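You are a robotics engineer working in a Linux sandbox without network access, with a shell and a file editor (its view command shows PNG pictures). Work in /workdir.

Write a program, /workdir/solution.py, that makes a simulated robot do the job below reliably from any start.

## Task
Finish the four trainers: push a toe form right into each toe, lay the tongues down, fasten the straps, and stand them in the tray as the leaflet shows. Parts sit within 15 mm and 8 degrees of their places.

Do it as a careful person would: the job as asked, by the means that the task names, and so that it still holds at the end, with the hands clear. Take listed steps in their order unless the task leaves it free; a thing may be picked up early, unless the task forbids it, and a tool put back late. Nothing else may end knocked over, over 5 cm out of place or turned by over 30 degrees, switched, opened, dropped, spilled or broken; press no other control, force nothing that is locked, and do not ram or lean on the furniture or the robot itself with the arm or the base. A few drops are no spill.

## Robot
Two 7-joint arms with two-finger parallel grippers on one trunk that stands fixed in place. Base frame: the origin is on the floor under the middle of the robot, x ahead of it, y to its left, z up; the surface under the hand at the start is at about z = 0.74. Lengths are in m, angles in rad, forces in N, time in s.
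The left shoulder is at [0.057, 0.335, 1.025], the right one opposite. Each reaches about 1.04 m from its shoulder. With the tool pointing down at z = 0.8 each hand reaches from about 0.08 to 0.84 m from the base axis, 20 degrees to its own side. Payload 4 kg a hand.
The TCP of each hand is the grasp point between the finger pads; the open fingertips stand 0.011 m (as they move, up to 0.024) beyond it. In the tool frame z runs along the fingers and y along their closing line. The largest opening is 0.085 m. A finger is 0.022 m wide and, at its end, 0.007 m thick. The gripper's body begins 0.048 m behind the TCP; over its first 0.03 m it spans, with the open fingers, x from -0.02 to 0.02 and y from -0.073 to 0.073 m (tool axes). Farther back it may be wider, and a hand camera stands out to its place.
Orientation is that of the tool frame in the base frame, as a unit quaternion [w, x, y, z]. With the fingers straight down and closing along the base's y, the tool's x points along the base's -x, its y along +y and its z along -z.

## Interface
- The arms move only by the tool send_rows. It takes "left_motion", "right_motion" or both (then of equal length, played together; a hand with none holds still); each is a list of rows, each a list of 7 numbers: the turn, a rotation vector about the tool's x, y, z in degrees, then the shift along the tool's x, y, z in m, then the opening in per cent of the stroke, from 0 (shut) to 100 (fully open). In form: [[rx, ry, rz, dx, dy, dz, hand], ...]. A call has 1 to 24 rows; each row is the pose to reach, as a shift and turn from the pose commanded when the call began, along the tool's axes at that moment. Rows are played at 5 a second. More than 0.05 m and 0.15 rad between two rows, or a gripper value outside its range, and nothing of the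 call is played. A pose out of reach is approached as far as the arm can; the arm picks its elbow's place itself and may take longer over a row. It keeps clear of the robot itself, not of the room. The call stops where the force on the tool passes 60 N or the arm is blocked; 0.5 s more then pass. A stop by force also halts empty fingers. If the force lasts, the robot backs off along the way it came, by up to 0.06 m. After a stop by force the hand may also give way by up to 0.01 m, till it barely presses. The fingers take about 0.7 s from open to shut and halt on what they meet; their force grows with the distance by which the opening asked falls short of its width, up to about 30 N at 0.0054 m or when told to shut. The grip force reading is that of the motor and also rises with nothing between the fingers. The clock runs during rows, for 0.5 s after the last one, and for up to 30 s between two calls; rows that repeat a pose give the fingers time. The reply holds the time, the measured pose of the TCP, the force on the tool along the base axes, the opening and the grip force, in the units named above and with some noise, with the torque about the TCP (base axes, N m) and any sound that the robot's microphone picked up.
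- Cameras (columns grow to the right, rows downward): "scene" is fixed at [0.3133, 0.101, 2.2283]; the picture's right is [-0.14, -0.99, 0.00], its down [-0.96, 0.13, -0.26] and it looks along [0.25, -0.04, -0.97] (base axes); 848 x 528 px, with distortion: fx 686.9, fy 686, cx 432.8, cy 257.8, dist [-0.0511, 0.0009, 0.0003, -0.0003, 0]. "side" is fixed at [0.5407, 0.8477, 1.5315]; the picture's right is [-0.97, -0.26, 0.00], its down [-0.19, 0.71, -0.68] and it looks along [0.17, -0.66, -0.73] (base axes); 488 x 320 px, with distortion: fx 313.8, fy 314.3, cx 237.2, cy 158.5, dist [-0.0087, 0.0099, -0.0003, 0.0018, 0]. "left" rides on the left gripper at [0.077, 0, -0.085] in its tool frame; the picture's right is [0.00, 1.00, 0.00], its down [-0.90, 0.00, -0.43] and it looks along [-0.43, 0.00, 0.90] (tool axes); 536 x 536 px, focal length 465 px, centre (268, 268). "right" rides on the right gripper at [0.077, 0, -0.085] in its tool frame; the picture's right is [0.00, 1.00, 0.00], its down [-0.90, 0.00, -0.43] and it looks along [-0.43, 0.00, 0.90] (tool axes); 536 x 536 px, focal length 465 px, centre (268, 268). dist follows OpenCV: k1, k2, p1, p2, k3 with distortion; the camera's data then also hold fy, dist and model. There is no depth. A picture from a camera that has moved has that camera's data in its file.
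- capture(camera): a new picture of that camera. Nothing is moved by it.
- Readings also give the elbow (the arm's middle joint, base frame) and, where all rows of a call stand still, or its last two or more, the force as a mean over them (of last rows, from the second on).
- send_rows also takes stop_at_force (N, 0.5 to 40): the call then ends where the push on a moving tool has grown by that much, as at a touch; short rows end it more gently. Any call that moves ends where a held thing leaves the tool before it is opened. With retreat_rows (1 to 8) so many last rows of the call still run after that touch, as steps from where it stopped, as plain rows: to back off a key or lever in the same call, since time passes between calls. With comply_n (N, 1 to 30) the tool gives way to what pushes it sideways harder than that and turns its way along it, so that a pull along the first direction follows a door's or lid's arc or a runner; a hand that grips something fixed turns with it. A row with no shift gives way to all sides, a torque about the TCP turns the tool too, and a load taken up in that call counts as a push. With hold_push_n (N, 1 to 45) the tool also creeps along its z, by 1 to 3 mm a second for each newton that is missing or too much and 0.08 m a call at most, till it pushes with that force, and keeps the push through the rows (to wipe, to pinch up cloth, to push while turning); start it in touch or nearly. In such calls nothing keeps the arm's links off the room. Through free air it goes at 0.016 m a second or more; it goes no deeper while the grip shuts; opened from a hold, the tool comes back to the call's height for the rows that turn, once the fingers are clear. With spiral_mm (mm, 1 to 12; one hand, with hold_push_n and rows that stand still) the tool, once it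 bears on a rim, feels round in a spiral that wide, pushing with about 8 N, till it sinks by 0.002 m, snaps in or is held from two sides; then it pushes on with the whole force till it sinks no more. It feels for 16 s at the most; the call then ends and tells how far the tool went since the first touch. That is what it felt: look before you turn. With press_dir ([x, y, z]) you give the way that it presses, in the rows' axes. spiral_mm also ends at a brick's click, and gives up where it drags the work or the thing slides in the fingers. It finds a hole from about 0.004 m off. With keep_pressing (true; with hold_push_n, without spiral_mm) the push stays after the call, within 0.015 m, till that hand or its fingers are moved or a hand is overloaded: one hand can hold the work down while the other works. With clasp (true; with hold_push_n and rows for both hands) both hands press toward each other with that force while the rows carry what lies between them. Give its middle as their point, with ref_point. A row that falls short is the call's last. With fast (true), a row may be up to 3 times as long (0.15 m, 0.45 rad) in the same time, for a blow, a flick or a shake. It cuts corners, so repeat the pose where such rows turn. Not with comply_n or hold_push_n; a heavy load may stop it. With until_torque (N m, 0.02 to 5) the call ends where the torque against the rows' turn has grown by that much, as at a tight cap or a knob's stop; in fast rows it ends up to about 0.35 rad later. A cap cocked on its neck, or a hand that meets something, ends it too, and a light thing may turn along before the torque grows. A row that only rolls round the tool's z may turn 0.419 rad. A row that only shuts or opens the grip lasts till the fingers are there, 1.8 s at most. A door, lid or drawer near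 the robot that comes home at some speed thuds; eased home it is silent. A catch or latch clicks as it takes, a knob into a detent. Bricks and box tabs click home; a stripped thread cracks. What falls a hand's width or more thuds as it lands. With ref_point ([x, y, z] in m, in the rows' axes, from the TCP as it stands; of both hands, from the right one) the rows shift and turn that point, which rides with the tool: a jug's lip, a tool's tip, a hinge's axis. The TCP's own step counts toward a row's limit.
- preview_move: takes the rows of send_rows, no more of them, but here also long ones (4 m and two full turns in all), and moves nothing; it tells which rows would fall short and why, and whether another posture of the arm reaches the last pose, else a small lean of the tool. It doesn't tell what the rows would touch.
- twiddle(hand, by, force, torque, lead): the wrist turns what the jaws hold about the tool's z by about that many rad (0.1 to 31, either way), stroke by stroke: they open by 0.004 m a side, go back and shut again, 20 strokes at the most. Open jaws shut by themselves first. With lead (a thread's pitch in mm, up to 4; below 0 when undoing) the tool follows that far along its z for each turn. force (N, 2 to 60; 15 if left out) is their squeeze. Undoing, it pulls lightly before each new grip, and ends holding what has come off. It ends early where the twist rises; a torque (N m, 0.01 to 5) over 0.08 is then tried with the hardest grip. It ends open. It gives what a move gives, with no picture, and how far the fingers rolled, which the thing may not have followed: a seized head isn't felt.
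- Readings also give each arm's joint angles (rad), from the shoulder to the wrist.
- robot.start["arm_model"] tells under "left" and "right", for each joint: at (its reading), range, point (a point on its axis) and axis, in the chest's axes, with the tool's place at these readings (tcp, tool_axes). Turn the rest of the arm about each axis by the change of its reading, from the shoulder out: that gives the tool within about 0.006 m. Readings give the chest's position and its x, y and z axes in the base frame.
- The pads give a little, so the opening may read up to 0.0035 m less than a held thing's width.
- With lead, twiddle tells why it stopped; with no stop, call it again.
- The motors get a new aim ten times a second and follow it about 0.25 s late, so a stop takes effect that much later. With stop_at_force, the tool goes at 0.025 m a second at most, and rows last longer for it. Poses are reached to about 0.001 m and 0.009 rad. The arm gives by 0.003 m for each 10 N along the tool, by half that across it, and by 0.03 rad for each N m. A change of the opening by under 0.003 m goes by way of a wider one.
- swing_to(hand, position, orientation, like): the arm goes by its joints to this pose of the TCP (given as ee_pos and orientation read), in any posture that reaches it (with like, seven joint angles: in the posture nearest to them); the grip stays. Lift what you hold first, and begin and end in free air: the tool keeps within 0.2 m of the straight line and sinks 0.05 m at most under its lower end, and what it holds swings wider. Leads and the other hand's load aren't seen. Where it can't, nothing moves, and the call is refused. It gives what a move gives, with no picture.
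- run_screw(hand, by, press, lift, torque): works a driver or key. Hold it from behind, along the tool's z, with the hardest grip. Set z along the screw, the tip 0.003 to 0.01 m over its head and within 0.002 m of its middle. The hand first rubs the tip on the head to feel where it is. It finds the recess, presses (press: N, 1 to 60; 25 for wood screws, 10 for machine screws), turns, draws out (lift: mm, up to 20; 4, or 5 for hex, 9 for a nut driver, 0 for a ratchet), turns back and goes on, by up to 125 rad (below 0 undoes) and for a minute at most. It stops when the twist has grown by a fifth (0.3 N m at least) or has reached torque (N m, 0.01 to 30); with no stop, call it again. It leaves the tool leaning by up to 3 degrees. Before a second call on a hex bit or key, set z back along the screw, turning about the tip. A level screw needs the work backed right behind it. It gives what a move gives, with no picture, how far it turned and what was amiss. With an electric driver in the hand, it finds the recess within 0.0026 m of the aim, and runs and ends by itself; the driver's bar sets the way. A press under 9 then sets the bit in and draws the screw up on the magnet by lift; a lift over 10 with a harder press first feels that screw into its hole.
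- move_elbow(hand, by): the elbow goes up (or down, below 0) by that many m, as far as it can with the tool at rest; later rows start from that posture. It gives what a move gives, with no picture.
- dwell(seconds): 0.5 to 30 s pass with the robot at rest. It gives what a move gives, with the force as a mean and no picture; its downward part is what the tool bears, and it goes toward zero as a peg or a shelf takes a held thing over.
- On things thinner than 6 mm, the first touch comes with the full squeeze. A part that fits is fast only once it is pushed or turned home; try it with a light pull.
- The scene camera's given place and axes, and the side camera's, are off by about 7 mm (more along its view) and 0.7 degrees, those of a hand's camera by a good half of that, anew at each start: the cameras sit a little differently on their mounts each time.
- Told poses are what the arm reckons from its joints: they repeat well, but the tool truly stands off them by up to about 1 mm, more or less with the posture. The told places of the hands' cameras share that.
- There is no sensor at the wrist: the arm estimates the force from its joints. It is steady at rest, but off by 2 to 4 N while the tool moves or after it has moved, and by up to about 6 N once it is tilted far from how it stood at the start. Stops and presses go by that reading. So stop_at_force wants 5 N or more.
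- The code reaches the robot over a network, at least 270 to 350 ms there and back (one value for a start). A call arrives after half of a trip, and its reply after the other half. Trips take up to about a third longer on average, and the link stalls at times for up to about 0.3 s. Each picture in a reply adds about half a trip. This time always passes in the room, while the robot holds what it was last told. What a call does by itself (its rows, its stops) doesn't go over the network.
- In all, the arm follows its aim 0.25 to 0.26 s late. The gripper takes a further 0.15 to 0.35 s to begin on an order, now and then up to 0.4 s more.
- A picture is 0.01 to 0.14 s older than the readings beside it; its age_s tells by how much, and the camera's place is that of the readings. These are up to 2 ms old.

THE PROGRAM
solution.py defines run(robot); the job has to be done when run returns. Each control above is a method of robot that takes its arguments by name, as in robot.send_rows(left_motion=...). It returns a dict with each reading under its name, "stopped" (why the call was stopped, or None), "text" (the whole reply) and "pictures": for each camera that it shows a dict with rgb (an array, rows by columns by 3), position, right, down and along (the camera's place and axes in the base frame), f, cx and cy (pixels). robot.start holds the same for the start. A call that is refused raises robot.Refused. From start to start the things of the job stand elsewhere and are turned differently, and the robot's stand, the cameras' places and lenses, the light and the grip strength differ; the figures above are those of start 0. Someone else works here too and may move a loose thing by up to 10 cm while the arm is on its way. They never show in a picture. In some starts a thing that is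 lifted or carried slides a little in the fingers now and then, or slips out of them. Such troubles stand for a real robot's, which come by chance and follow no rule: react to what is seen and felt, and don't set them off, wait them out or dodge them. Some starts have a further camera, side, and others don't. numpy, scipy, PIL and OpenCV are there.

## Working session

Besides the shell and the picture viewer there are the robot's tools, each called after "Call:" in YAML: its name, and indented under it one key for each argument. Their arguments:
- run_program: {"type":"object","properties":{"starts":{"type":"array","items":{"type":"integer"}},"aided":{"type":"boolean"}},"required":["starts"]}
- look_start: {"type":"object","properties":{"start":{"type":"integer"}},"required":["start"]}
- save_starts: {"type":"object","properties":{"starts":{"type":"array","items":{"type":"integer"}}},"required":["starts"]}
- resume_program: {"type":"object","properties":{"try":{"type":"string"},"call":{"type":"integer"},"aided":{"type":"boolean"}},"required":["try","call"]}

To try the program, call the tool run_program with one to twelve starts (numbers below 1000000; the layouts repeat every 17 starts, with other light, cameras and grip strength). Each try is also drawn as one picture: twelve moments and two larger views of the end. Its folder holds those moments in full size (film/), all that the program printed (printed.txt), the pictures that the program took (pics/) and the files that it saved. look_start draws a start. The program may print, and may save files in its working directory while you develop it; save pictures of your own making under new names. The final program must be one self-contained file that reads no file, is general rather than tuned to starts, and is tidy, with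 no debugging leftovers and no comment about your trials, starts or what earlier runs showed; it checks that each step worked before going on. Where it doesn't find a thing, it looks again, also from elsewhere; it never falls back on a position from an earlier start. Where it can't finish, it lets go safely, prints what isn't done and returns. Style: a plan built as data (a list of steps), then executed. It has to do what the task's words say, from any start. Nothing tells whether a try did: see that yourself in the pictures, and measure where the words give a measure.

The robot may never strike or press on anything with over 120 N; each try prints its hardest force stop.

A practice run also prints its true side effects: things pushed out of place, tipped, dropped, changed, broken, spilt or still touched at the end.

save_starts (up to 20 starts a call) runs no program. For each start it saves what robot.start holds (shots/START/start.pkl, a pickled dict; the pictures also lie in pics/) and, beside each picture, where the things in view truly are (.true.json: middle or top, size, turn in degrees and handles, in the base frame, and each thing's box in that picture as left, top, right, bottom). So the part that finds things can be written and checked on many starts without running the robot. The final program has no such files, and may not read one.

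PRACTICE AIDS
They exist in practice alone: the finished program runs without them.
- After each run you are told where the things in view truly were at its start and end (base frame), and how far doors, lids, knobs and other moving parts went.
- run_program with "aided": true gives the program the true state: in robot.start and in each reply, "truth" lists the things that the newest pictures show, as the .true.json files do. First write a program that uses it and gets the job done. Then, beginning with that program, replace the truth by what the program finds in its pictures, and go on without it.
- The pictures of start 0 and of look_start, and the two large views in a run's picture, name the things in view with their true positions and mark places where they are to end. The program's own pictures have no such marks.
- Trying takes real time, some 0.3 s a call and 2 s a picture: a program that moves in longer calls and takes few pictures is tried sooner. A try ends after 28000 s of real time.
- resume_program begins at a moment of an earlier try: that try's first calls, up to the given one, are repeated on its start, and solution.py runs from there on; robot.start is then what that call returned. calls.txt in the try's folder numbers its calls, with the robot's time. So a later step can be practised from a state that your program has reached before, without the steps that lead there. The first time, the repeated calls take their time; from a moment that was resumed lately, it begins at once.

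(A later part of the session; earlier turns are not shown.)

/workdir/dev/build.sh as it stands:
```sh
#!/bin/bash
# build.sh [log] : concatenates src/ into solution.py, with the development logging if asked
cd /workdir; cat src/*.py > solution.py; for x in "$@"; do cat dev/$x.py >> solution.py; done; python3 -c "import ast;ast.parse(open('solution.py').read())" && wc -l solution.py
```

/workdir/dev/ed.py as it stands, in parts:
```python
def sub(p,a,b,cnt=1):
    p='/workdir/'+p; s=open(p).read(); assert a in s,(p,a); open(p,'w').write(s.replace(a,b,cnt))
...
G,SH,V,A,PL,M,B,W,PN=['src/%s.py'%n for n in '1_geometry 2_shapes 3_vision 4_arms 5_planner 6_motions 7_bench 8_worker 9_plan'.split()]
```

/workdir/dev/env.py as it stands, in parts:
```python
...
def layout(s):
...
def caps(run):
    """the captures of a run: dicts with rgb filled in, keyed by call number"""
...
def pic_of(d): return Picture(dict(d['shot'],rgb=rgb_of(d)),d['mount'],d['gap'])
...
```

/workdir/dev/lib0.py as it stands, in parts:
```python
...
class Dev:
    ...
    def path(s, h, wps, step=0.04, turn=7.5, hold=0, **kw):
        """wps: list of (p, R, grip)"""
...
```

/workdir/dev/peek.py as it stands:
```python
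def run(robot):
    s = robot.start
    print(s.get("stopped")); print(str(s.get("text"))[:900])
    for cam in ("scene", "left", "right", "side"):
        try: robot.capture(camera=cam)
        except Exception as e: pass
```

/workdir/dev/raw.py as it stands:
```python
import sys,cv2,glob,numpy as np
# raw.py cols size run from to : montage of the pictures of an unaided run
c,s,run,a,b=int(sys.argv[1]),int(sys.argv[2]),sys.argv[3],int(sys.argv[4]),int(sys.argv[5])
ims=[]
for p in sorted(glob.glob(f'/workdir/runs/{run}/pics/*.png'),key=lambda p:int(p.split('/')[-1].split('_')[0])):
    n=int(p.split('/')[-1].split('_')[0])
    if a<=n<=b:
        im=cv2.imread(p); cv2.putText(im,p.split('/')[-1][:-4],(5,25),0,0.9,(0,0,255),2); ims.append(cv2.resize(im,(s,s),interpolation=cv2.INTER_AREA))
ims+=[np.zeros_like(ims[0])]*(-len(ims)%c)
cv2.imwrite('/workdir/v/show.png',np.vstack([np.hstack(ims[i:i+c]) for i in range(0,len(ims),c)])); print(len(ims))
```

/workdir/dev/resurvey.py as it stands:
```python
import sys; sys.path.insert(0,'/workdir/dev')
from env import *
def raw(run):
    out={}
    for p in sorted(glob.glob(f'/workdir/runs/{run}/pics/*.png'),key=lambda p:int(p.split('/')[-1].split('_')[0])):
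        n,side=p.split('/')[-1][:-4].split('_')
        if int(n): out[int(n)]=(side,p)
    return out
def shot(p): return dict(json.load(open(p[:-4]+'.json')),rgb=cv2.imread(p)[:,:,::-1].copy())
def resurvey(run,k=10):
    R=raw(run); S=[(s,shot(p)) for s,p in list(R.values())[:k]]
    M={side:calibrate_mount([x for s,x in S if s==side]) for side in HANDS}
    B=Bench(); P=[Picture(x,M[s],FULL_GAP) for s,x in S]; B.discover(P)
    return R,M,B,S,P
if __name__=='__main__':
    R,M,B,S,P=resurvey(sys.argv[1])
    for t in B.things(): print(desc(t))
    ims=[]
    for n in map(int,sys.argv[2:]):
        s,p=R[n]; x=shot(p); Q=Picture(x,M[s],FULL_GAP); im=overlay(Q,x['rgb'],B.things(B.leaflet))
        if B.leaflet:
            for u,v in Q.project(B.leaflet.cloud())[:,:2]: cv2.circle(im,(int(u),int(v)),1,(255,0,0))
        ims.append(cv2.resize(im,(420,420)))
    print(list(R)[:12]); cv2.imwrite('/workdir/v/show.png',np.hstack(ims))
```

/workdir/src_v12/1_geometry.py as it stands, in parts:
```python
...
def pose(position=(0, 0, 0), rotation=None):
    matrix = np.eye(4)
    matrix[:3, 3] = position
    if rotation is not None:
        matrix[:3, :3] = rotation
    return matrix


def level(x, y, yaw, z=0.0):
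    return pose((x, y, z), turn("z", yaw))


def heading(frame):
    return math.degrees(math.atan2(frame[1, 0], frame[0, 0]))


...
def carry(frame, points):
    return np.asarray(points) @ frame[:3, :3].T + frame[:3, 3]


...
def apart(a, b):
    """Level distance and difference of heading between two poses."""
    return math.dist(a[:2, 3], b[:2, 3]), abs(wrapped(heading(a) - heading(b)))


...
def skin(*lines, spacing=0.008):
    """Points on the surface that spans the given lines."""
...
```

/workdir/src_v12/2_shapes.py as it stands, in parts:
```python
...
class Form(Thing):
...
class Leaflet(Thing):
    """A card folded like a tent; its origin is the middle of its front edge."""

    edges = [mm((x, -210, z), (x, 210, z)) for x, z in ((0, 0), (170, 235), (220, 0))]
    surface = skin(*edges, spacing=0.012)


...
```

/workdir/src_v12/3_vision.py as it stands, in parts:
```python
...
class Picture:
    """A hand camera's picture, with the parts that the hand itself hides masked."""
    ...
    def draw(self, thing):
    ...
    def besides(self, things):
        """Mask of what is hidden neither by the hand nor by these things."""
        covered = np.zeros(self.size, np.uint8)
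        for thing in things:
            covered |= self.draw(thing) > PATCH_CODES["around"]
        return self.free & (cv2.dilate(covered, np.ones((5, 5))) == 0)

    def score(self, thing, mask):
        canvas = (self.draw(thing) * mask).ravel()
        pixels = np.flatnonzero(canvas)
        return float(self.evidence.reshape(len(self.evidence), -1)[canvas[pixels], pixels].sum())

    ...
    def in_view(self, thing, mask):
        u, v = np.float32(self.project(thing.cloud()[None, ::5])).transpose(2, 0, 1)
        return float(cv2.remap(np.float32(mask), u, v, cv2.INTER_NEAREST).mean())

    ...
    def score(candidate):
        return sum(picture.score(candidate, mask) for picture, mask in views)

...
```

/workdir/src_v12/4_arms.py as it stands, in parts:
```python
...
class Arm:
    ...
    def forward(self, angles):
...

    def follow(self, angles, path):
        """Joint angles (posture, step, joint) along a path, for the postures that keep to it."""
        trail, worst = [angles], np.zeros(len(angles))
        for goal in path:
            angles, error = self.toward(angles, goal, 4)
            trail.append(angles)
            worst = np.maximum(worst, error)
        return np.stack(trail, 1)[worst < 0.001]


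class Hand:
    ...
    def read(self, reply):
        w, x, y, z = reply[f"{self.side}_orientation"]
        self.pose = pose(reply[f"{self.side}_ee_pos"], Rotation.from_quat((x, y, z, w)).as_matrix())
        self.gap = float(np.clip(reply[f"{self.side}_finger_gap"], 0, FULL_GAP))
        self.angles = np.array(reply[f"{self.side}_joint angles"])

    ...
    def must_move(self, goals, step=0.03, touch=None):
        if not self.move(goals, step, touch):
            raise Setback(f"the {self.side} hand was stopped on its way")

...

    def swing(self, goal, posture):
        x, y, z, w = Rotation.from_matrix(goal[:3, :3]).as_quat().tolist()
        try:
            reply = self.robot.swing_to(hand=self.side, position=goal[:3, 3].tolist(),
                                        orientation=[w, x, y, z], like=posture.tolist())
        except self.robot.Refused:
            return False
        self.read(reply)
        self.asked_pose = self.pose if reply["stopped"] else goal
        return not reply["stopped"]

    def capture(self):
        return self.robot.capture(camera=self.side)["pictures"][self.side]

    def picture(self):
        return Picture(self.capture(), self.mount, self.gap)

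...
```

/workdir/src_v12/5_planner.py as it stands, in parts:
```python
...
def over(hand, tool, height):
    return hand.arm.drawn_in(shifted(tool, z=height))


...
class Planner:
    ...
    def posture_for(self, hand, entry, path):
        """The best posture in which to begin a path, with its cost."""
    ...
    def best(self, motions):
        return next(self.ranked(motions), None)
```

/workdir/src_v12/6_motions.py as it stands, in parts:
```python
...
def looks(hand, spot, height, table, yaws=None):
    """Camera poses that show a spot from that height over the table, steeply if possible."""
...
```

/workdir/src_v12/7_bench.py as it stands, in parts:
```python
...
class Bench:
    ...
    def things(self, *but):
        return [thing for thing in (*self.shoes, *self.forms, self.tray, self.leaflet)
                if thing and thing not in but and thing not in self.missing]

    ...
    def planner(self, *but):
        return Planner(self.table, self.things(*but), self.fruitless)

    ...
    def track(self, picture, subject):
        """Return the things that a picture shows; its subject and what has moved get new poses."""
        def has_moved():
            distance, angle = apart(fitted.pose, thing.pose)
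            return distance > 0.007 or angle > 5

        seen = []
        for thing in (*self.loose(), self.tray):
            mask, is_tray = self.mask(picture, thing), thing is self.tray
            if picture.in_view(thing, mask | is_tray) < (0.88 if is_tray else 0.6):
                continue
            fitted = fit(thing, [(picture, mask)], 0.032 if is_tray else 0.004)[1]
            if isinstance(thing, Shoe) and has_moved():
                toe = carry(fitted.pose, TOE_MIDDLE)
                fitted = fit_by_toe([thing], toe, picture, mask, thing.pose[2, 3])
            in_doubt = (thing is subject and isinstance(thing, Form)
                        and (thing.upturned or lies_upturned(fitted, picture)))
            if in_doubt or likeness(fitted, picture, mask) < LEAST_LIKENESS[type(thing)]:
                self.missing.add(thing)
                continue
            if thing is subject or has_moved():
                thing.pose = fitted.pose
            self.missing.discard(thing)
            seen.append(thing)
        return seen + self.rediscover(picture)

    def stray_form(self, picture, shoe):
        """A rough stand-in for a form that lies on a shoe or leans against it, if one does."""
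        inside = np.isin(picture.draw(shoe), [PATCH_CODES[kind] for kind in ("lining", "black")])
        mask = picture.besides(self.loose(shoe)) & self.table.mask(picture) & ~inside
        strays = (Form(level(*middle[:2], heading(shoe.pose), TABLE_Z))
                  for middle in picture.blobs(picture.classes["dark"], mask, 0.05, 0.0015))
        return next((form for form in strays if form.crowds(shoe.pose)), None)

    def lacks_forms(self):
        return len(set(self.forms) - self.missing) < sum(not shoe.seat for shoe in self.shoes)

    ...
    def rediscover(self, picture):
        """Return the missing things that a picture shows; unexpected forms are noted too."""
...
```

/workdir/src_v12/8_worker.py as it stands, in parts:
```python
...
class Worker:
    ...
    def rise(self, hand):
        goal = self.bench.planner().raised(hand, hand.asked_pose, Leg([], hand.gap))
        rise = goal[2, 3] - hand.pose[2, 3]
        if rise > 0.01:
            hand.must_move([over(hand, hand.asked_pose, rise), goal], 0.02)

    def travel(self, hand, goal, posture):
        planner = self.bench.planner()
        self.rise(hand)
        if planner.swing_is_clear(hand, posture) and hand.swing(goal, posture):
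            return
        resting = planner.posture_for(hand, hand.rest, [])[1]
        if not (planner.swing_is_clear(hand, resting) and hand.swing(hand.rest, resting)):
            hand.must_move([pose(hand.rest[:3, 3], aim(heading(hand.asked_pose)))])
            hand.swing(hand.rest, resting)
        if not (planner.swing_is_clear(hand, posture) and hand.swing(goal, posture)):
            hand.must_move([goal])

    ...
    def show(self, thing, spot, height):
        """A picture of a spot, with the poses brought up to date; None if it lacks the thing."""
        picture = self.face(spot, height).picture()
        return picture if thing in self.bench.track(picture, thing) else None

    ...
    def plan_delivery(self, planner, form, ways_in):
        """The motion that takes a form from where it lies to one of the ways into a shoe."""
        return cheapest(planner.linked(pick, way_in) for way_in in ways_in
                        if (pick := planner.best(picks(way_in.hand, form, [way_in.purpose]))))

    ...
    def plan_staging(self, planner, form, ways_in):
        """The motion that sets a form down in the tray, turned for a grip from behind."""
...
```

View /workdir/v/show.png

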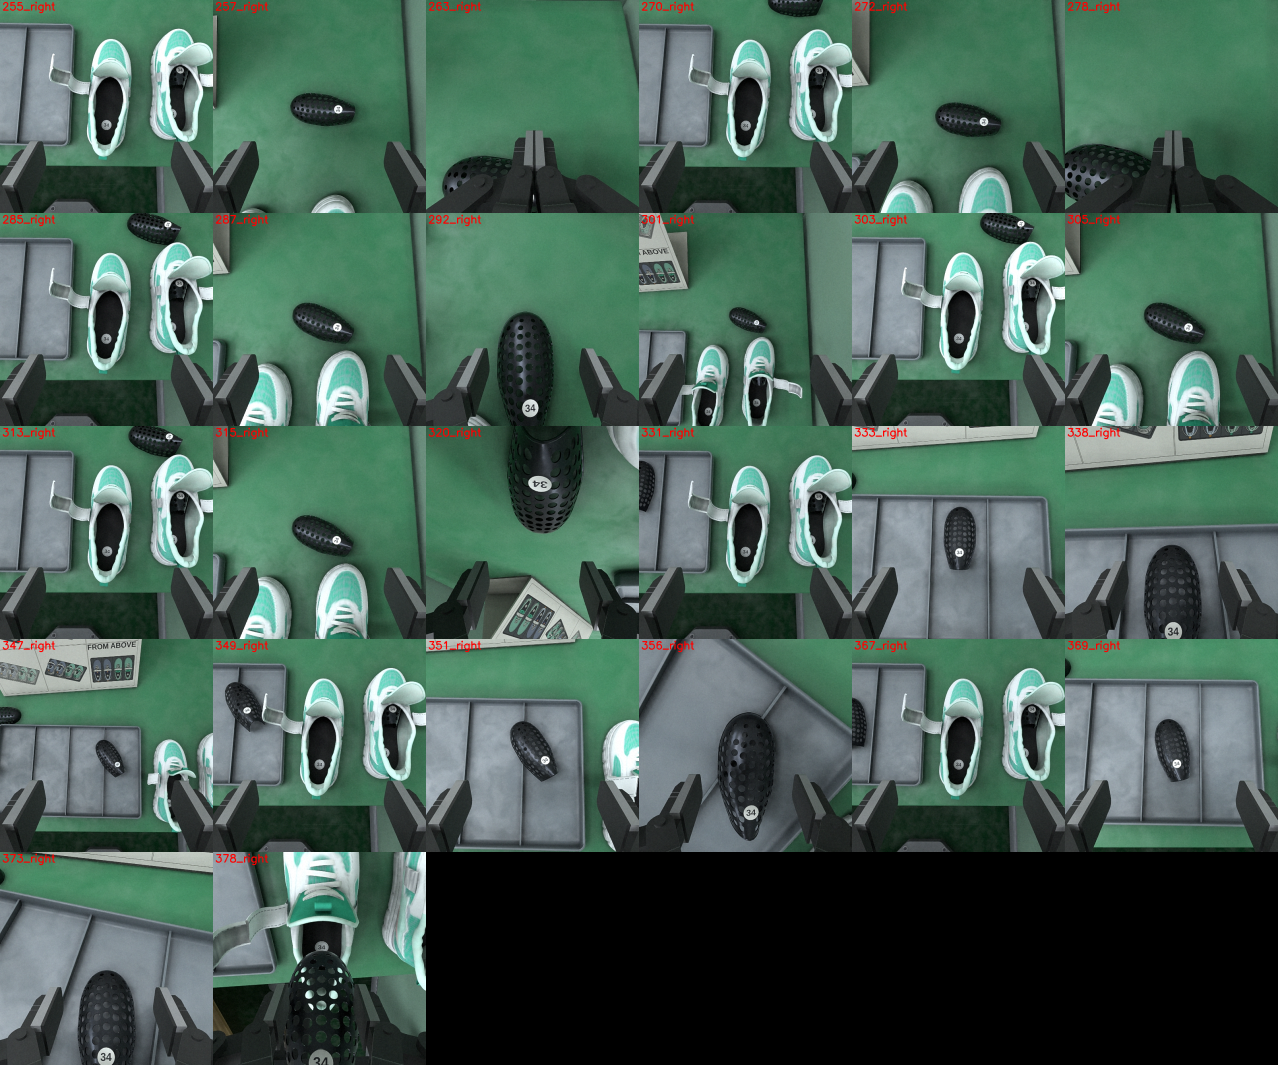

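Call:
resume_program:
  try: "040_start159"
  call: 265

```text
start 159: the program ran to its end; ended at 652 s after 4 calls; force stops 1, the hardest at 60 N; side effects: none; picture: runs/043_start159/film.png
truly, at the start (base frame, m): pair tray middle [0.711, 0.089, 0.752], turned -91.0 degrees; blue left trainer middle [0.698, 0.365, 0.793], turned -90.0 degrees; toe form middle [0.905, 0.494, 0.76], turned 179.0 degrees; blue right trainer middle [0.71, 0.528, 0.793], turned -77.0 degrees; toe form middle [0.893, 0.297, 0.76], turned 179.0 degrees; green left trainer middle [0.685, -0.331, 0.793], turned -94.0 degrees; toe form middle [0.902, -0.191, 0.76], turned -101.0 degrees; green right trainer middle [0.679, -0.201, 0.793], turned -95.0 degrees; toe form middle [0.969, -0.318, 0.76], turned -8.0 degrees; blue left strap end middle [0.702, 0.288, 0.88], turned to 68.8 degrees (shut 0.0, open 70.0); blue left inner collar middle [0.664, 0.337, 0.812], turned to -0.0 degrees (shut 0.0, open 28.0); blue left strap middle [0.701, 0.306, 0.824], turned to 86.0 degrees (shut 0.0, open 88.0); green right strap end middle [0.689, -0.124, 0.88], turned to 68.8 degrees (shut 0.0, open 70.0); blue left outer collar middle [0.663, 0.394, 0.812], turned to -0.0 degrees (shut 0.0, open 28.0); blue left tongue middle [0.722, 0.366, 0.845], turned to 60.0 degrees (shut 0.0, open 75.0); green right inner collar middle [0.646, -0.17, 0.812], turned to -0.0 degrees (shut 0.0, open 28.0)
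truly, at the end (base frame, m): pair tray middle [0.711, 0.089, 0.752], turned -91.0 degrees; blue left trainer middle [0.698, 0.365, 0.793], turned -90.0 degrees; toe form middle [0.752, 0.515, 0.783], turned -90.0 degrees; blue right trainer middle [0.701, 0.514, 0.793], turned -90.0 degrees; toe form middle [0.874, 0.301, 0.76], turned -174.0 degrees; green left trainer middle [0.702, -0.332, 0.793], turned -94.0 degrees; toe form middle [0.752, -0.336, 0.783], turned -93.0 degrees; green right trainer middle [0.679, -0.201, 0.793], turned -95.0 degrees; toe form middle [0.873, -0.3, 0.76], turned -25.0 degrees; green left tongue middle [0.727, -0.333, 0.845], turned to 62.5 degrees (shut 0.0, open 75.0); green right tongue middle [0.702, -0.204, 0.845], turned to 60.0 degrees (shut 0.0, open 75.0); green right strap end middle [0.689, -0.124, 0.88], turned to 68.8 degrees (shut 0.0, open 70.0); green left strap end middle [0.699, -0.41, 0.879], turned to 69.4 degrees (shut 0.0, open 70.0); green left outer collar middle [0.669, -0.3, 0.812], turned to -0.0 degrees (shut 0.0, open 28.0); green right strap middle [0.687, -0.142, 0.824], turned to 86.0 degrees (shut 0.0, open 88.0); green left strap middle [0.7, -0.392, 0.824], turned to 86.8 degrees (shut 0.0, open 88.0)
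truly, parts that move: blue left strap end turns from 0 (shut) to 70 (open) degrees: 68.8 at the start, 68.8 to 68.8 on the way, 68.8 at the end; blue left inner collar turns from 0 (shut) to 28 (open) degrees: -0 at the start, -0 to -0 on the way, -0 at the end; blue left strap turns from 0 (shut) to 88 (open) degrees: 86 at the start, 86 to 86 on the way, 86 at the end; green right strap end turns from 0 (shut) to 70 (open) degrees: 68.8 at the start, 68.8 to 68.8 on the way, 68.8 at the end; blue left outer collar turns from 0 (shut) to 28 (open) degrees: -0 at the start, -0 to -0 on the way, -0 at the end; blue left tongue turns from 0 (shut) to 75 (open) degrees: 60 at the start, 60 to 60 on the way, 60 at the end; green right inner collar turns from 0 (shut) to 28 (open) degrees: -0 at the start, -0 to -0 on the way, -0 at the end; green left strap end turns from 0 (shut) to 70 (open) degrees: 68.8 at the start, 68.8 to 69.4 on the way, 69.4 at the end
stopped in row 3 (right hand): the force on the tool passed its limit at 60 N (the readings are from after the stop); the commanded pose is now the measured one
t: 649.7
left_ee_pos: [0.4406, 0.33, 1.0944]
left_orientation: [0.0, 0.996, -0.002, 0.088]
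left_contact_force: [-0.7, -0.6, -1.0]
left_torque: [0.25, -0.14, 0.07]
left_finger_gap: 0.0851
left_gripper_force: 0.0
left_joint angles: [-0.079, 0.038, -0.077, 1.679, 0.002, 1.248, 0.005]
left_elbow: [0.0759, 0.3369, 1.4449]
right_ee_pos: [0.8566, -0.2548, 0.9899]
right_orientation: [0.386, -0.025, 0.834, 0.394]
right_contact_force: [0.7, -0.9, 0.0]
right_torque: [-0.18, -0.04, 0.36]
right_finger_gap: 0.0644
right_gripper_force: 0.0
right_joint angles: [-0.236, 0.962, -0.031, 1.124, 1.735, -0.92, 1.161]
right_elbow: [0.394, -0.415, 1.2661]
right joints allow a turn about the tool's z of: [4.189, -1.92]
the right forearm leant on something, up to 16 N
chest position: [0.0002, 0.0, 1.0248]
chest axes: [[1.0, 0.0, 0.0], [0.0, 1.0, -0.0001], [0.0, 0.0001, 1.0]]
hardest press of base, trunk or arm so
```

```bash
cd /workdir && python3 - <<'E'
import cv2,glob,numpy as np
r=sorted(glob.glob('/workdir/runs/04*_start159'))[-1]
ps=[p for p in sorted(glob.glob(r+'/pics/*.png')) if '/000_' not in p and ('scene' in p or 'right' in p)]
ims=[cv2.imread(p) for p in ps]; ims=[cv2.resize(i,(int(i.shape[1]*500/i.shape[0]),500)) for i in ims]
cv2.imwrite('/workdir/v/show.png',np.hstack(ims)); print(r)
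E
```

```text
/workdir/runs/043_start159
```

View /workdir/v/show.png

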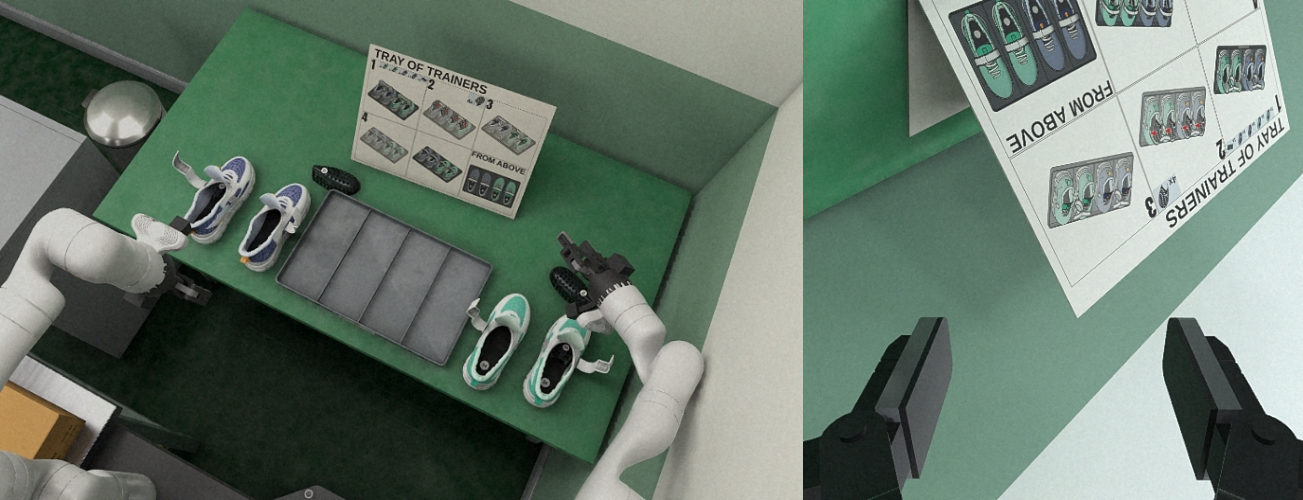

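Call:
resume_program:
  try: "040_start159"
  call: 264

```text
start 159: the program ran to its end; ended at 651 s after 4 calls; force stops 0; side effects: none; picture: runs/044_start159/film.png
truly, at the start (base frame, m): pair tray middle [0.711, 0.089, 0.752], turned -91.0 degrees; blue left trainer middle [0.698, 0.365, 0.793], turned -90.0 degrees; toe form middle [0.905, 0.494, 0.76], turned 179.0 degrees; blue right trainer middle [0.71, 0.528, 0.793], turned -77.0 degrees; toe form middle [0.893, 0.297, 0.76], turned 179.0 degrees; green left trainer middle [0.685, -0.331, 0.793], turned -94.0 degrees; toe form middle [0.902, -0.191, 0.76], turned -101.0 degrees; green right trainer middle [0.679, -0.201, 0.793], turned -95.0 degrees; toe form middle [0.969, -0.318, 0.76], turned -8.0 degrees; blue left strap end middle [0.702, 0.288, 0.88], turned to 68.8 degrees (shut 0.0, open 70.0); blue left inner collar middle [0.664, 0.337, 0.812], turned to -0.0 degrees (shut 0.0, open 28.0); blue left strap middle [0.701, 0.306, 0.824], turned to 86.0 degrees (shut 0.0, open 88.0); green right strap end middle [0.689, -0.124, 0.88], turned to 68.8 degrees (shut 0.0, open 70.0); blue left outer collar middle [0.663, 0.394, 0.812], turned to -0.0 degrees (shut 0.0, open 28.0); blue left tongue middle [0.722, 0.366, 0.845], turned to 60.0 degrees (shut 0.0, open 75.0); green right inner collar middle [0.646, -0.17, 0.812], turned to -0.0 degrees (shut 0.0, open 28.0)
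truly, at the end (base frame, m): pair tray middle [0.711, 0.089, 0.752], turned -91.0 degrees; blue left trainer middle [0.698, 0.365, 0.793], turned -90.0 degrees; toe form middle [0.752, 0.515, 0.783], turned -90.0 degrees; blue right trainer middle [0.701, 0.514, 0.793], turned -90.0 degrees; toe form middle [0.874, 0.301, 0.76], turned -174.0 degrees; green left trainer middle [0.702, -0.332, 0.793], turned -94.0 degrees; toe form middle [0.752, -0.336, 0.783], turned -93.0 degrees; green right trainer middle [0.679, -0.201, 0.793], turned -95.0 degrees; toe form middle [0.873, -0.3, 0.76], turned -25.0 degrees; green left tongue middle [0.727, -0.333, 0.845], turned to 62.5 degrees (shut 0.0, open 75.0); green right tongue middle [0.702, -0.204, 0.845], turned to 60.0 degrees (shut 0.0, open 75.0); green right strap end middle [0.689, -0.124, 0.88], turned to 68.8 degrees (shut 0.0, open 70.0); green left strap end middle [0.699, -0.41, 0.879], turned to 69.4 degrees (shut 0.0, open 70.0); green right strap middle [0.687, -0.142, 0.824], turned to 86.0 degrees (shut 0.0, open 88.0); green left outer collar middle [0.669, -0.3, 0.812], turned to -0.0 degrees (shut 0.0, open 28.0); green left strap middle [0.7, -0.392, 0.824], turned to 86.8 degrees (shut 0.0, open 88.0)
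truly, parts that move: blue left strap end turns from 0 (shut) to 70 (open) degrees: 68.8 at the start, 68.8 to 68.8 on the way, 68.8 at the end; blue left inner collar turns from 0 (shut) to 28 (open) degrees: -0 at the start, -0 to -0 on the way, -0 at the end; blue left strap turns from 0 (shut) to 88 (open) degrees: 86 at the start, 86 to 86 on the way, 86 at the end; green right strap end turns from 0 (shut) to 70 (open) degrees: 68.8 at the start, 68.8 to 68.8 on the way, 68.8 at the end; blue left outer collar turns from 0 (shut) to 28 (open) degrees: -0 at the start, -0 to -0 on the way, -0 at the end; blue left tongue turns from 0 (shut) to 75 (open) degrees: 60 at the start, 60 to 60 on the way, 60 at the end; green right inner collar turns from 0 (shut) to 28 (open) degrees: -0 at the start, -0 to -0 on the way, -0 at the end; green left strap end turns from 0 (shut) to 70 (open) degrees: 68.8 at the start, 68.8 to 69.4 on the way, 69.4 at the end
stopped (right hand): the arm was blocked; the commanded pose is now the measured one
t: 648.4
left_ee_pos: [0.4408, 0.3301, 1.0944]
left_orientation: [0.001, 0.996, -0.002, 0.088]
left_contact_force: [0.1, -0.1, 0.6]
left_torque: [-0.02, -0.06, 0.19]
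left_finger_gap: 0.0851
left_gripper_force: 0.0
left_joint angles: [-0.079, 0.038, -0.077, 1.679, 0.002, 1.248, 0.005]
left_elbow: [0.0749, 0.3369, 1.4449]
right_ee_pos: [0.8751, -0.2504, 0.9909]
right_orientation: [0.404, -0.035, 0.82, 0.404]
right_contact_force: [1.3, 1.5, 0.1]
right_torque: [-0.26, 0.03, 0.12]
right_finger_gap: 0.0644
right_gripper_force: 0.0
right_joint angles: [-0.239, 1.016, -0.054, 1.051, 1.712, -0.929, 1.19]
right_elbow: [0.406, -0.42, 1.2471]
the right forearm leant on something, up to 62 N
chest position: [0.0003, 0.0, 1.0248]
chest axes: [[1.0, -0.0002, -0.0001], [0.0002, 1.0, -0.0001], [0.0001, 0.0001, 1.0]]
hardest press of base, trunk or arm so far: 53 N
stops so far: 1
stopped (right hand): th
```

```bash
cd /workdir/dev && cat > t159.py <<'E'
from resurvey import *
R,M,B,S,P=resurvey('040_start159'); print(B.table)
Rb,*_=layout(159%17); A=Arm(Rb.start,'right')
T,J,X=A.forward(np.array([[-0.236, 0.962, -0.031, 1.124, 1.735, -0.92, 1.161]]))
print(T[0][:3,3]); print(J[0]); print(X[0]); print(A.upper,A.fore,A.wrist)
E
python3 t159.py; sed -n 1,200p ../runs/044_start159/printed.txt | grep -v left_ | tail -22
```

```text
Table(front=np.float64(0.5360000000000003), right=np.float64(-0.48199999999999954), left=np.float64(0.7800000000000016))
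[ 0.857 -0.256  0.99 ]
[[ 0.06  -0.33   0.896]
 [ 0.059 -0.335  1.025]
 [ 0.225 -0.382  1.145]
 [ 0.394 -0.416  1.266]
 [ 0.573 -0.447  1.163]
 [ 0.663 -0.465  1.111]
 [ 0.768 -0.352  1.045]]
[[ 0.     0.     1.   ]
 [ 0.234  0.972  0.   ]
 [-0.798  0.192 -0.572]
 [ 0.217  0.976  0.025]
 [-0.852  0.176  0.492]
 [-0.505 -0.033 -0.863]
 [-0.625 -0.676  0.391]]
0.42077809928386145 0.31441987842109786 0.3095003729655592
stopped (right hand): the arm was blocked; the commanded pose is now the measured one
t: 648.4
right_ee_pos: [0.8751, -0.2504, 0.9909]
right_orientation: [0.404, -0.035, 0.82, 0.404]
right_contact_force: [1.3, 1.5, 0.1]
right_torque: [-0.26, 0.03, 0.12]
right_finger_gap: 0.0644
right_gripper_force: 0.0
right_joint angles: [-0.239, 1.016, -0.054, 1.051, 1.712, -0.929, 1.19]
right_elbow: [0.406, -0.42, 1.2471]
the right forearm leant on something, up to 62 N
chest position: [0.0003, 0.0, 1.0248]
chest axes: [[1.0, -0.0002, -0.0001], [0.0002, 1.0, -0.0001], [0.0001, 0.0001, 1.0]]
hardest press of base, trunk or arm so far: 53 N
stops so far: 1
stopped (right hand): th
```

```bash
cd /workdir/dev && cat > t159.py <<'E'
from resurvey import *
R,M,B,S,P=resurvey('040_start159')
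Rb,*_=layout(159%17); W=Worker(Rb); W.bench=B; h=W.hands[1]; A=h.arm
shoe=[s for s in B.shoes if str(s).startswith('green right')][0]
[s for s in B.shoes if str(s).startswith('green left')][0].pose=level(0.702,-0.332,-4,0.74)
form=Form(level(0.873,-0.3,65,0.74)); B.forms=[form]
look=B.planner().best(looks(h,carry(form.pose,mm(0,0,20)),0.34,B.table)); h.angles=look.posture; print('look',look.posture,look.entry[:3,3])
ways=list(filter(None,(W.best(insertions,shoe,g) for g in LEAD_GRIPS)))
for k in range(3):
    pl=B.planner(form); mv=W.plan_delivery(pl,form,ways) or W.plan_staging(pl,form,ways)
    T=mv.entry; print(round(mv.cost,1),T[:3,3],round(heading(T)),round(math.degrees(math.acos(-T[2,2]))),mv.posture)
    tr=np.linspace(h.angles,mv.posture,11); tools,J,_=A.forward(tr); p=tools[:,:3,3]; d=p[-1]-p[0]
    s=np.clip((p-p[0])@d/(d@d),0,1); print('  off line',np.linalg.norm(p-p[0]-s[:,None]*d,axis=1).max().round(3),'sink',(min(p[0,2],p[-1,2])-p[:,2].min()).round(3),'wrist y',J[:,5,1].min().round(3))
    B.fruitless.append(mv)
E
python3 t159.py; cd ..; for r in runs/037_* runs/038_*; do grep -h "swing_to" $r/printed.txt | grep -v "hardest press" | cut -c1-170; done | head
```

```text
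look [ 0.049  0.744 -0.001  1.171  0.047  0.643 -0.079] [ 0.811 -0.3    0.97 ]
17.5 [ 0.838 -0.261  0.981] 70 31 [-0.129  1.071 -0.228  0.454 -0.24   1.308  1.248]
  off line 0.013 sink 0.005 wrist y -0.386
20.0 [ 0.838 -0.261  0.981] -110 31 [ 0.085  1.101  0.846  0.482  1.907 -1.481  1.435]
  off line 0.309 sink 0.0 wrist y -0.395
   #23 REFUSED swing_to it found no way there; nothing moved
   #25 REFUSED swing_to it found no way there; nothing moved
   #23 REFUSED swing_to it found no way there; nothing moved
   #25 REFUSED swing_to it found no way there; nothing movedTraceback (most recent call last):
  File "/workdir/dev/t159.py", line 11, in <module>
    T=mv.entry; print(round(mv.cost,1),T[:3,3],round(heading(T)),round(math.degrees(math.acos(-T[2,2]))),mv.posture)
      ^^^^^^^^
AttributeError: 'NoneType' object has no attribute 'entry'
```

```bash
cd /workdir/dev && cat ed.py && cat > /tmp/e1.py <<'E'
import sys; sys.path.insert(0,'/workdir/dev')
from ed import *
sub(SH,'''    """A card folded like a tent; its origin is the middle of its front edge."""

    edges = [mm((x, -210, z), (x, 210, z)) for x, z in ((0, 0), (170, 235), (220, 0))]
    surface = skin(*edges, spacing=0.012)
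''','''    """A card that leans back over its foot; its origin is the middle of its front edge."""

    edges = [mm((x, -210, z), (x, 210, z)) for x, z in ((0, 0), (139, 265), (193, 0))]
    surface = skin(*edges, edges[0], spacing=0.012) * (1, 1.015, 1) - mm(3, 0, 0)
''')
sub(A,'''    def follow(self, angles, path):
''','''    def stages(self, angles, posture):
        """Postures that split a swing into parts so straight that the arm makes no detour."""
        for count in range(1, 7):
            stops = np.linspace(angles, posture, count + 1)
            tools = self.forward(np.linspace(stops[:-1], stops[1:], 9).reshape(-1, 7))[0]
            places = tools[:, :3, 3].reshape(9, count, 3)
            stray = np.linalg.norm(places - np.linspace(places[0], places[-1], 9), axis=2)
            sag = places[[0, -1], :, 2].min(0) - places[..., 2]
            if stray.max() < 0.15 and sag.max() < 0.03:
                break
        return stops[1:]

    def follow(self, angles, path):
''')
sub(A,'''    def swing(self, goal, posture):
        x, y, z, w = Rotation.from_matrix(goal[:3, :3]).as_quat().tolist()
        try:
            reply = self.robot.swing_to(hand=self.side, position=goal[:3, 3].tolist(),
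                                        orientation=[w, x, y, z], like=posture.tolist())
        except self.robot.Refused:
            return False
        self.read(reply)
        self.asked_pose = self.pose if reply["stopped"] else goal
        return not reply["stopped"]
''','''    def swing(self, goal, posture):
        """Turn the joints evenly to a posture. False if the arm did not get there."""
        stages = self.arm.stages(self.angles, posture)
        for tool, angles in zip([*self.arm.forward(stages)[0][:-1], goal], stages):
            x, y, z, w = Rotation.from_matrix(tool[:3, :3]).as_quat().tolist()
            try:
                reply = self.robot.swing_to(hand=self.side, position=tool[:3, 3].tolist(),
                                            orientation=[w, x, y, z], like=angles.tolist())
            except self.robot.Refused:
                return False
            self.read(reply)
            self.asked_pose = self.pose if reply["stopped"] else tool
            if reply["stopped"]:
                return False
        return True
''')
sub(W,'''        rise = goal[2, 3] - hand.pose[2, 3]
        if rise > 0.01:
            hand.must_move([over(hand, hand.asked_pose, rise), goal], 0.02)
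''','''        _, aside, rise = (goal - hand.pose)[:3, 3]
        if max(rise, abs(aside)) > 0.01:
            hand.must_move([over(hand, hand.asked_pose, rise), goal], 0.02)
''')
sub(W,'''            return
        resting = planner.posture_for(hand, hand.rest, [])[1]
''','''            return
        self.rise(hand)
        resting = planner.posture_for(hand, hand.rest, [])[1]
''')
E
python3 /tmp/e1.py; cat planall.sh; grep -n -A12 "^def subdivided" ../src/1_*.py
```

```text
def sub(p,a,b,cnt=1):
    p='/workdir/'+p; s=open(p).read(); assert a in s,(p,a); open(p,'w').write(s.replace(a,b,cnt))
def between(p,a,b,new):
    p='/workdir/'+p; s=open(p).read(); i=s.index(a); j=s.index(b,i) if b else len(s); open(p,'w').write(s[:i]+new+s[j:])
G,SH,V,A,PL,M,B,W,PN=['src/%s.py'%n for n in '1_geometry 2_shapes 3_vision 4_arms 5_planner 6_motions 7_bench 8_worker 9_plan'.split()]
#!/bin/bash
cd /workdir; export OMP_NUM_THREADS=1 OPENBLAS_NUM_THREADS=1
echo ${@:-$(seq 0 16)} | tr ' ' '\n' | xargs -P2 -I{} sh -c 'python3 dev/plantest.py {} 2>&1 | tail -1' | sort -n
94:def subdivided(start, goals, step, degrees=7.5):
95-    """Poses after start that lead through the goals in steps no larger than those given."""
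96-    poses = []
97-    for goal in goals:
98-        shift = goal[:3, 3] - start[:3, 3]
99-        twist = Rotation.from_matrix(start[:3, :3].T @ goal[:3, :3]).as_rotvec()
100-        count = max(1, math.ceil(np.linalg.norm(shift) / step),
101-                    math.ceil(math.degrees(np.linalg.norm(twist)) / degrees))
102-        shares = np.arange(1, count + 1)[:, None] / count
103-        turns = Rotation.from_rotvec(shares * twist).as_matrix()
104-        poses += [pose(start[:3, 3] + share * shift, start[:3, :3] @ part)
105-                  for share, part in zip(shares, turns)]
106-        start = goal
```

```bash
cd /workdir/dev && export OMP_NUM_THREADS=1 OPENBLAS_NUM_THREADS=1 && nproc && cat > leaf3.py <<'E'
from resurvey import *
from multiprocessing import Pool
def one(run):
    out=[]
    for n,d in caps(run).items():
        if 'glance' in d['tag'] or 'survey' in d['tag']: continue
        T=[globals()[k](**v) for k,v in d['things']]; L=[t for t in T if isinstance(t,Leaflet)][0]
        P=pic_of(d); m=P.besides([t for t in T if t is not L]); v=P.in_view(L,m)
        if v<0.05: continue
        s0=P.score(L,m); s,F=fit(L,[(P,m)],0.016,0.002); dd,a=apart(F.pose,L.pose); area=((P.draw(L)>0)&m).sum()
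        out.append((run[-7:],n,round(v,2),round(1000*dd),round(a,1),round(s0/area,2),round(s/max(s0,1),2)))
    return out
with Pool(2) as p: R=sum(p.map(one,['034_start134','038_start100','038_start121','037_start156','037_start152','038_start12']),[])
print(len(R))
for lo,hi in ((0.05,0.15),(0.15,0.3),(0.3,0.5),(0.5,1.1)):
    X=[r for r in R if lo<=r[2]<hi and r[0]!='tart134']
    print(lo,len(X),'max move',max(r[3] for r in X),max(r[4] for r in X),'min density',min(r[5] for r in X),'max gain',max(r[6] for r in X))
print([r[1:] for r in R if r[0]=='tart134'][-14:])
E
python3 leaf3.py | sed 's/np.float64//g'
```

```text
1
98
0.05 27 max move 29 5.5 min density 0.65 max gain 1.16
0.15 28 max move 27 4.8 min density 0.64 max gain 1.1
0.3 9 max move 7 4.1 min density 0.87 max gain 1.04Traceback (most recent call last):
  File "/workdir/dev/leaf3.py", line 17, in <module>
    print(lo,len(X),'max move',max(r[3] for r in X),max(r[4] for r in X),'min density',min(r[5] for r in X),'max gain',max(r[6] for r in X))
                               ~~~^^^^^^^^^^^^^^^^^
ValueError: max() iterable argument is empty
```

```bash
cd /workdir/dev && export OMP_NUM_THREADS=1 OPENBLAS_NUM_THREADS=1 && cat > /tmp/e2.py <<'E'
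import sys; sys.path.insert(0,'/workdir/dev')
from ed import *
sub(B,'''            seen.append(thing)
        return seen + self.rediscover(picture)
''','''            seen.append(thing)
        if self.leaflet:
            self.track_leaflet(picture)
        return seen + self.rediscover(picture)

    def track_leaflet(self, picture):
        """Pictures show only part of the leaflet, so a new pose has to fit clearly better."""
        mask = picture.besides(self.things(self.leaflet))
        if picture.in_view(self.leaflet, mask) > 0.15:
            score, fitted = fit(self.leaflet, [(picture, mask)], 0.016, 0.002)
            if score > 1.15 * abs(picture.score(self.leaflet, mask)):
                self.leaflet.pose = fitted.pose
''')
E
python3 /tmp/e2.py; cat > t168b.py <<'E'
from resurvey import *
R,M,B,S,P=resurvey('040_start168'); B.forms=[]; last=None
for n,(s,p) in R.items():
    if n<32 or n>480: continue
    x=shot(p)
    if x['position'][2]<1.06: continue
    B.track_leaflet(Picture(x,M[s],FULL_GAP))
    if B.leaflet.pose is not last: last=B.leaflet.pose; print(n,carry(last,mm(96,0,0)),round(heading(last)))
E
python3 t168b.py; time ./planall.sh
```

```text
34 [0.958 0.078 0.74 ] 0
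132 [ 0.911 -0.016  0.74 ] 9
269 [ 0.911 -0.014  0.74 ] 15
405 [0.92  0.013 0.74 ] 15
0 Il8.3[15r h185] | Nr0.4(-15,-22,+5) Nr1.0(54,+39,+33) Dr21.7[g0.8 17r h57] Dl9.1[g0.0 20r h41] Ir7.8[23r h198] | Dl12.4[g0.2 21r h57] Il6.8[17r h198] | Nr0.3(0,-29,+9) Dr7.0[g0.2 9r h57] Ir6.0[18r h198] | 25s
1 Ml1.5[73,40,h8] Dl12.9[g1.2 17r h73] Il6.8[21r h150] | Ir6.3[19r h203] | Nr0.6(-18,-17,+5) Nr0.8(0,+9,+29) Nr7.4(-15,+17,-15) Ir6.4[17r h187] | Nl2.7(30,-26,-13) Dl8.1[g0.8 9r h57] Il7.8[16r h198] | 19s
2 Ir6.4[18r h203] | Dl10.9[g0.4 20r h73] Il7.6[24r h198] | Nr3.6(-40,+65,-36) Ir5.8[17r h203] | Nl1.0(-42,+34,-21) Dl18.6[g0.4 12r h57] Dl9.1[g0.0 20r h41] Il6.6[16r h196] | 17s
3 Dl22.3[g1.2 18r h57] Dl10.5[g0.0 28r h41] Il7.1[20r h173] | Dr16.8[g1.2 21r h73] Ir9.1[23r h182] | Nl0.5(30,-24,-17) Il5.6[17r h187] | Nr0.5(-18,-17,+6) Ir7.1[17r h201] | 15s
4 Dl14.9[g1.7 21r h105] Il6.7[21r h138] | Nr0.8(-30,-26,+14) Dr9.4[g0.4 15r h57] Ir7.3[20r h182] | Nr1.4(0,-15,+26) Dr25.1[g2.2 19r h57] Dr10.3[g0.4 20r h41] Ir7.3[16r h198] | Nl2.1(-30,+26,-13) Dl23.7[g2.6 12r h57] Dl9.5[g0.0 20r h41] Il7.7[16r h198] | 25s
5 Nr0.4(-30,-26,+14) Dr9.3[g0.4 11r h57] Ir6.1[17r h150] | Il6.3[18r h203] | Nr0.7(0,-59,+38) Dr17.1[g2.0 20r h137] Ir7.6[16r h198] | Nl0.6(18,-17,-6) Nl0.4(0,-28,-10) Dl8.7[g0.9 11r h57] Il7.3[16r h198] | 16s
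6 Ml1.5[73,25,h8] Nl2.0(-42,+35,-21) Dl22.7[g1.2 18r h73] Dl10.9[g0.0 20r h41] Il9.7[21r h182] | Ir8.7[16r h185] | Nr3.5(-54,-37,+35) Ir6.3[17r h203] | Nl0.6(18,-17,-5) Nl1.2(0,-29,-9) Dl9.3[g1.2 9r h57] Il6.4[16r h198] | 18s
7 Ir6.8[18r h201] | Dl16.4[g1.7 18r h121] Il7.9[20r h198] | Nr0.7(18,+13,+12) Dr22.0[g0.8 18r h57] Dl9.0[g0.0 20r h41] Ir9.1[16r h214] | Nl2.9(-42,+35,-20) Dl20.8[g1.2 16r h57] Dl10.6[g0.0 22r h41] Il9.7[17r h214] | 20s
8 Dl20.4[g0.4 18r h57] Dl11.5[g0.0 26r h41] Il6.2[22r h138] | Ir5.5[16r h203] | Nl1.9(46,-63,-23) Il6.5[17r h187] | Nr1.3(-18,-17,+6) Nr6.8(0,-24,-66) Ir10.3[17r h201] | 13s
9 Dl17.7[g0.9 23r h73] Il6.5[24r h150] | Nr0.4(54,+39,+33) Dl17.5[g1.8 19r h57] Ir8.3[21r h185] | Nl0.3(30,-27,-10) Il7.1[17r h201] | Nr0.7(42,+36,+18) Dr21.3[g0.4 18r h57] Dl8.5[g0.0 20r h41] Ir6.3[15r h197] | 21s
10 Ml2.1[73,25,h8] Dl21.7[g0.8 19r h73] Dl10.8[g0.0 26r h41] Il6.2[20r h138] | Dr22.4[g0.8 18r h73] Dl10.7[g0.0 24r h41] Ir8.2[23r h198] | Nr0.6(-30,-27,+10) Dr8.8[g0.8 11r h57] Ir6.6[16r h198] | Nl0.6(30,-26,-13) Il11.0[15r h201] | 25s
11 Nr0.4(42,+29,+27) Dr19.7[g0.4 12r h57] Dl9.2[g0.0 20r h41] Ir6.8[19r h172] | Dl12.0[g2.0 12r h57] Il7.8[19r h182] | Nr0.6(30,-27,-11) Ir5.6[18r h203] | Nl0.7(42,-35,-20) Il5.9[17r h187] | 18s
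12 Mr6.5[8,60,h0] Nr0.6(42,-33,-23) Ir6.3[16r h201] | Dl16.3[g0.4 24r h73] Il7.3[21r h166] | Nr0.4(30,-28,-9) Dr10.2[g0.2 19r h73] Ir6.5[19r h198] | Nl1.2(30,-27,-11) Il6.9[17r h203] | 19s
13 Dl21.1[g0.4 19r h73] Dl10.9[g0.0 28r h41] Il8.8[22r h182] | Dr21.7[g0.8 15r h73] Dl13.7[g0.2 24r h41] Ir8.4[24r h182] | Nr3.4(-22,-31,+28) Dr16.9[g1.8 20r h153] Ir7.4[15r h198] | Nl2.7(-42,+35,-21) Dl21.4[g1.2 13r h57] Dl9.9[g0.0 20r h41] Il9.5[18r h213] | 28s
14 Dl16.7[g2.4 16r h57] Il7.5[22r h182] | Mr2.8[73,30,h8] Nr0.4(-18,-16,+6) Ir5.0[17r h203] | Nl1.8(30,+9,+28) Dl22.2[g0.8 23r h121] Dl9.3[g0.0 24r h41] Il6.1[17r h198] | Nr3.8(54,+46,+22) Dr21.4[g0.8 16r h57] Dl7.9[g0.0 20r h41] Ir6.5[15r h196] | 25s
15 Mr3.8[73,30,h8] Ir5.5[17r h187] | Dl16.0[g0.9 24r h89] Il7.9[17r h143] | Dl21.3[g0.8 22r h57] Dr9.6[g0.0 22r h41] Il8.9[17r h229] | Ir5.2[17r h203] | 19s
16 Dl21.5[g4.2 21r h137] Il7.8[22r h150] | Nr2.0(-30,-21,+20) Ir7.5[18r h201] | Nr7.5(-46,-6,+67) Dr22.0[g0.8 21r h57] Dl9.6[g0.0 24r h41] Ir8.3[17r h198] | Nl0.5(-42,+31,-25) Dl19.7[g0.8 11r h57] Dl9.7[g0.0 20r h41] Il7.8[18r h198] | 21s
real	3m4.551s
user	5m51.099s
sys	0m1.217s
```

```bash
cd /workdir
cp -r src src_v13; dev/build.sh log
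```

```text
2481 solution.py
```

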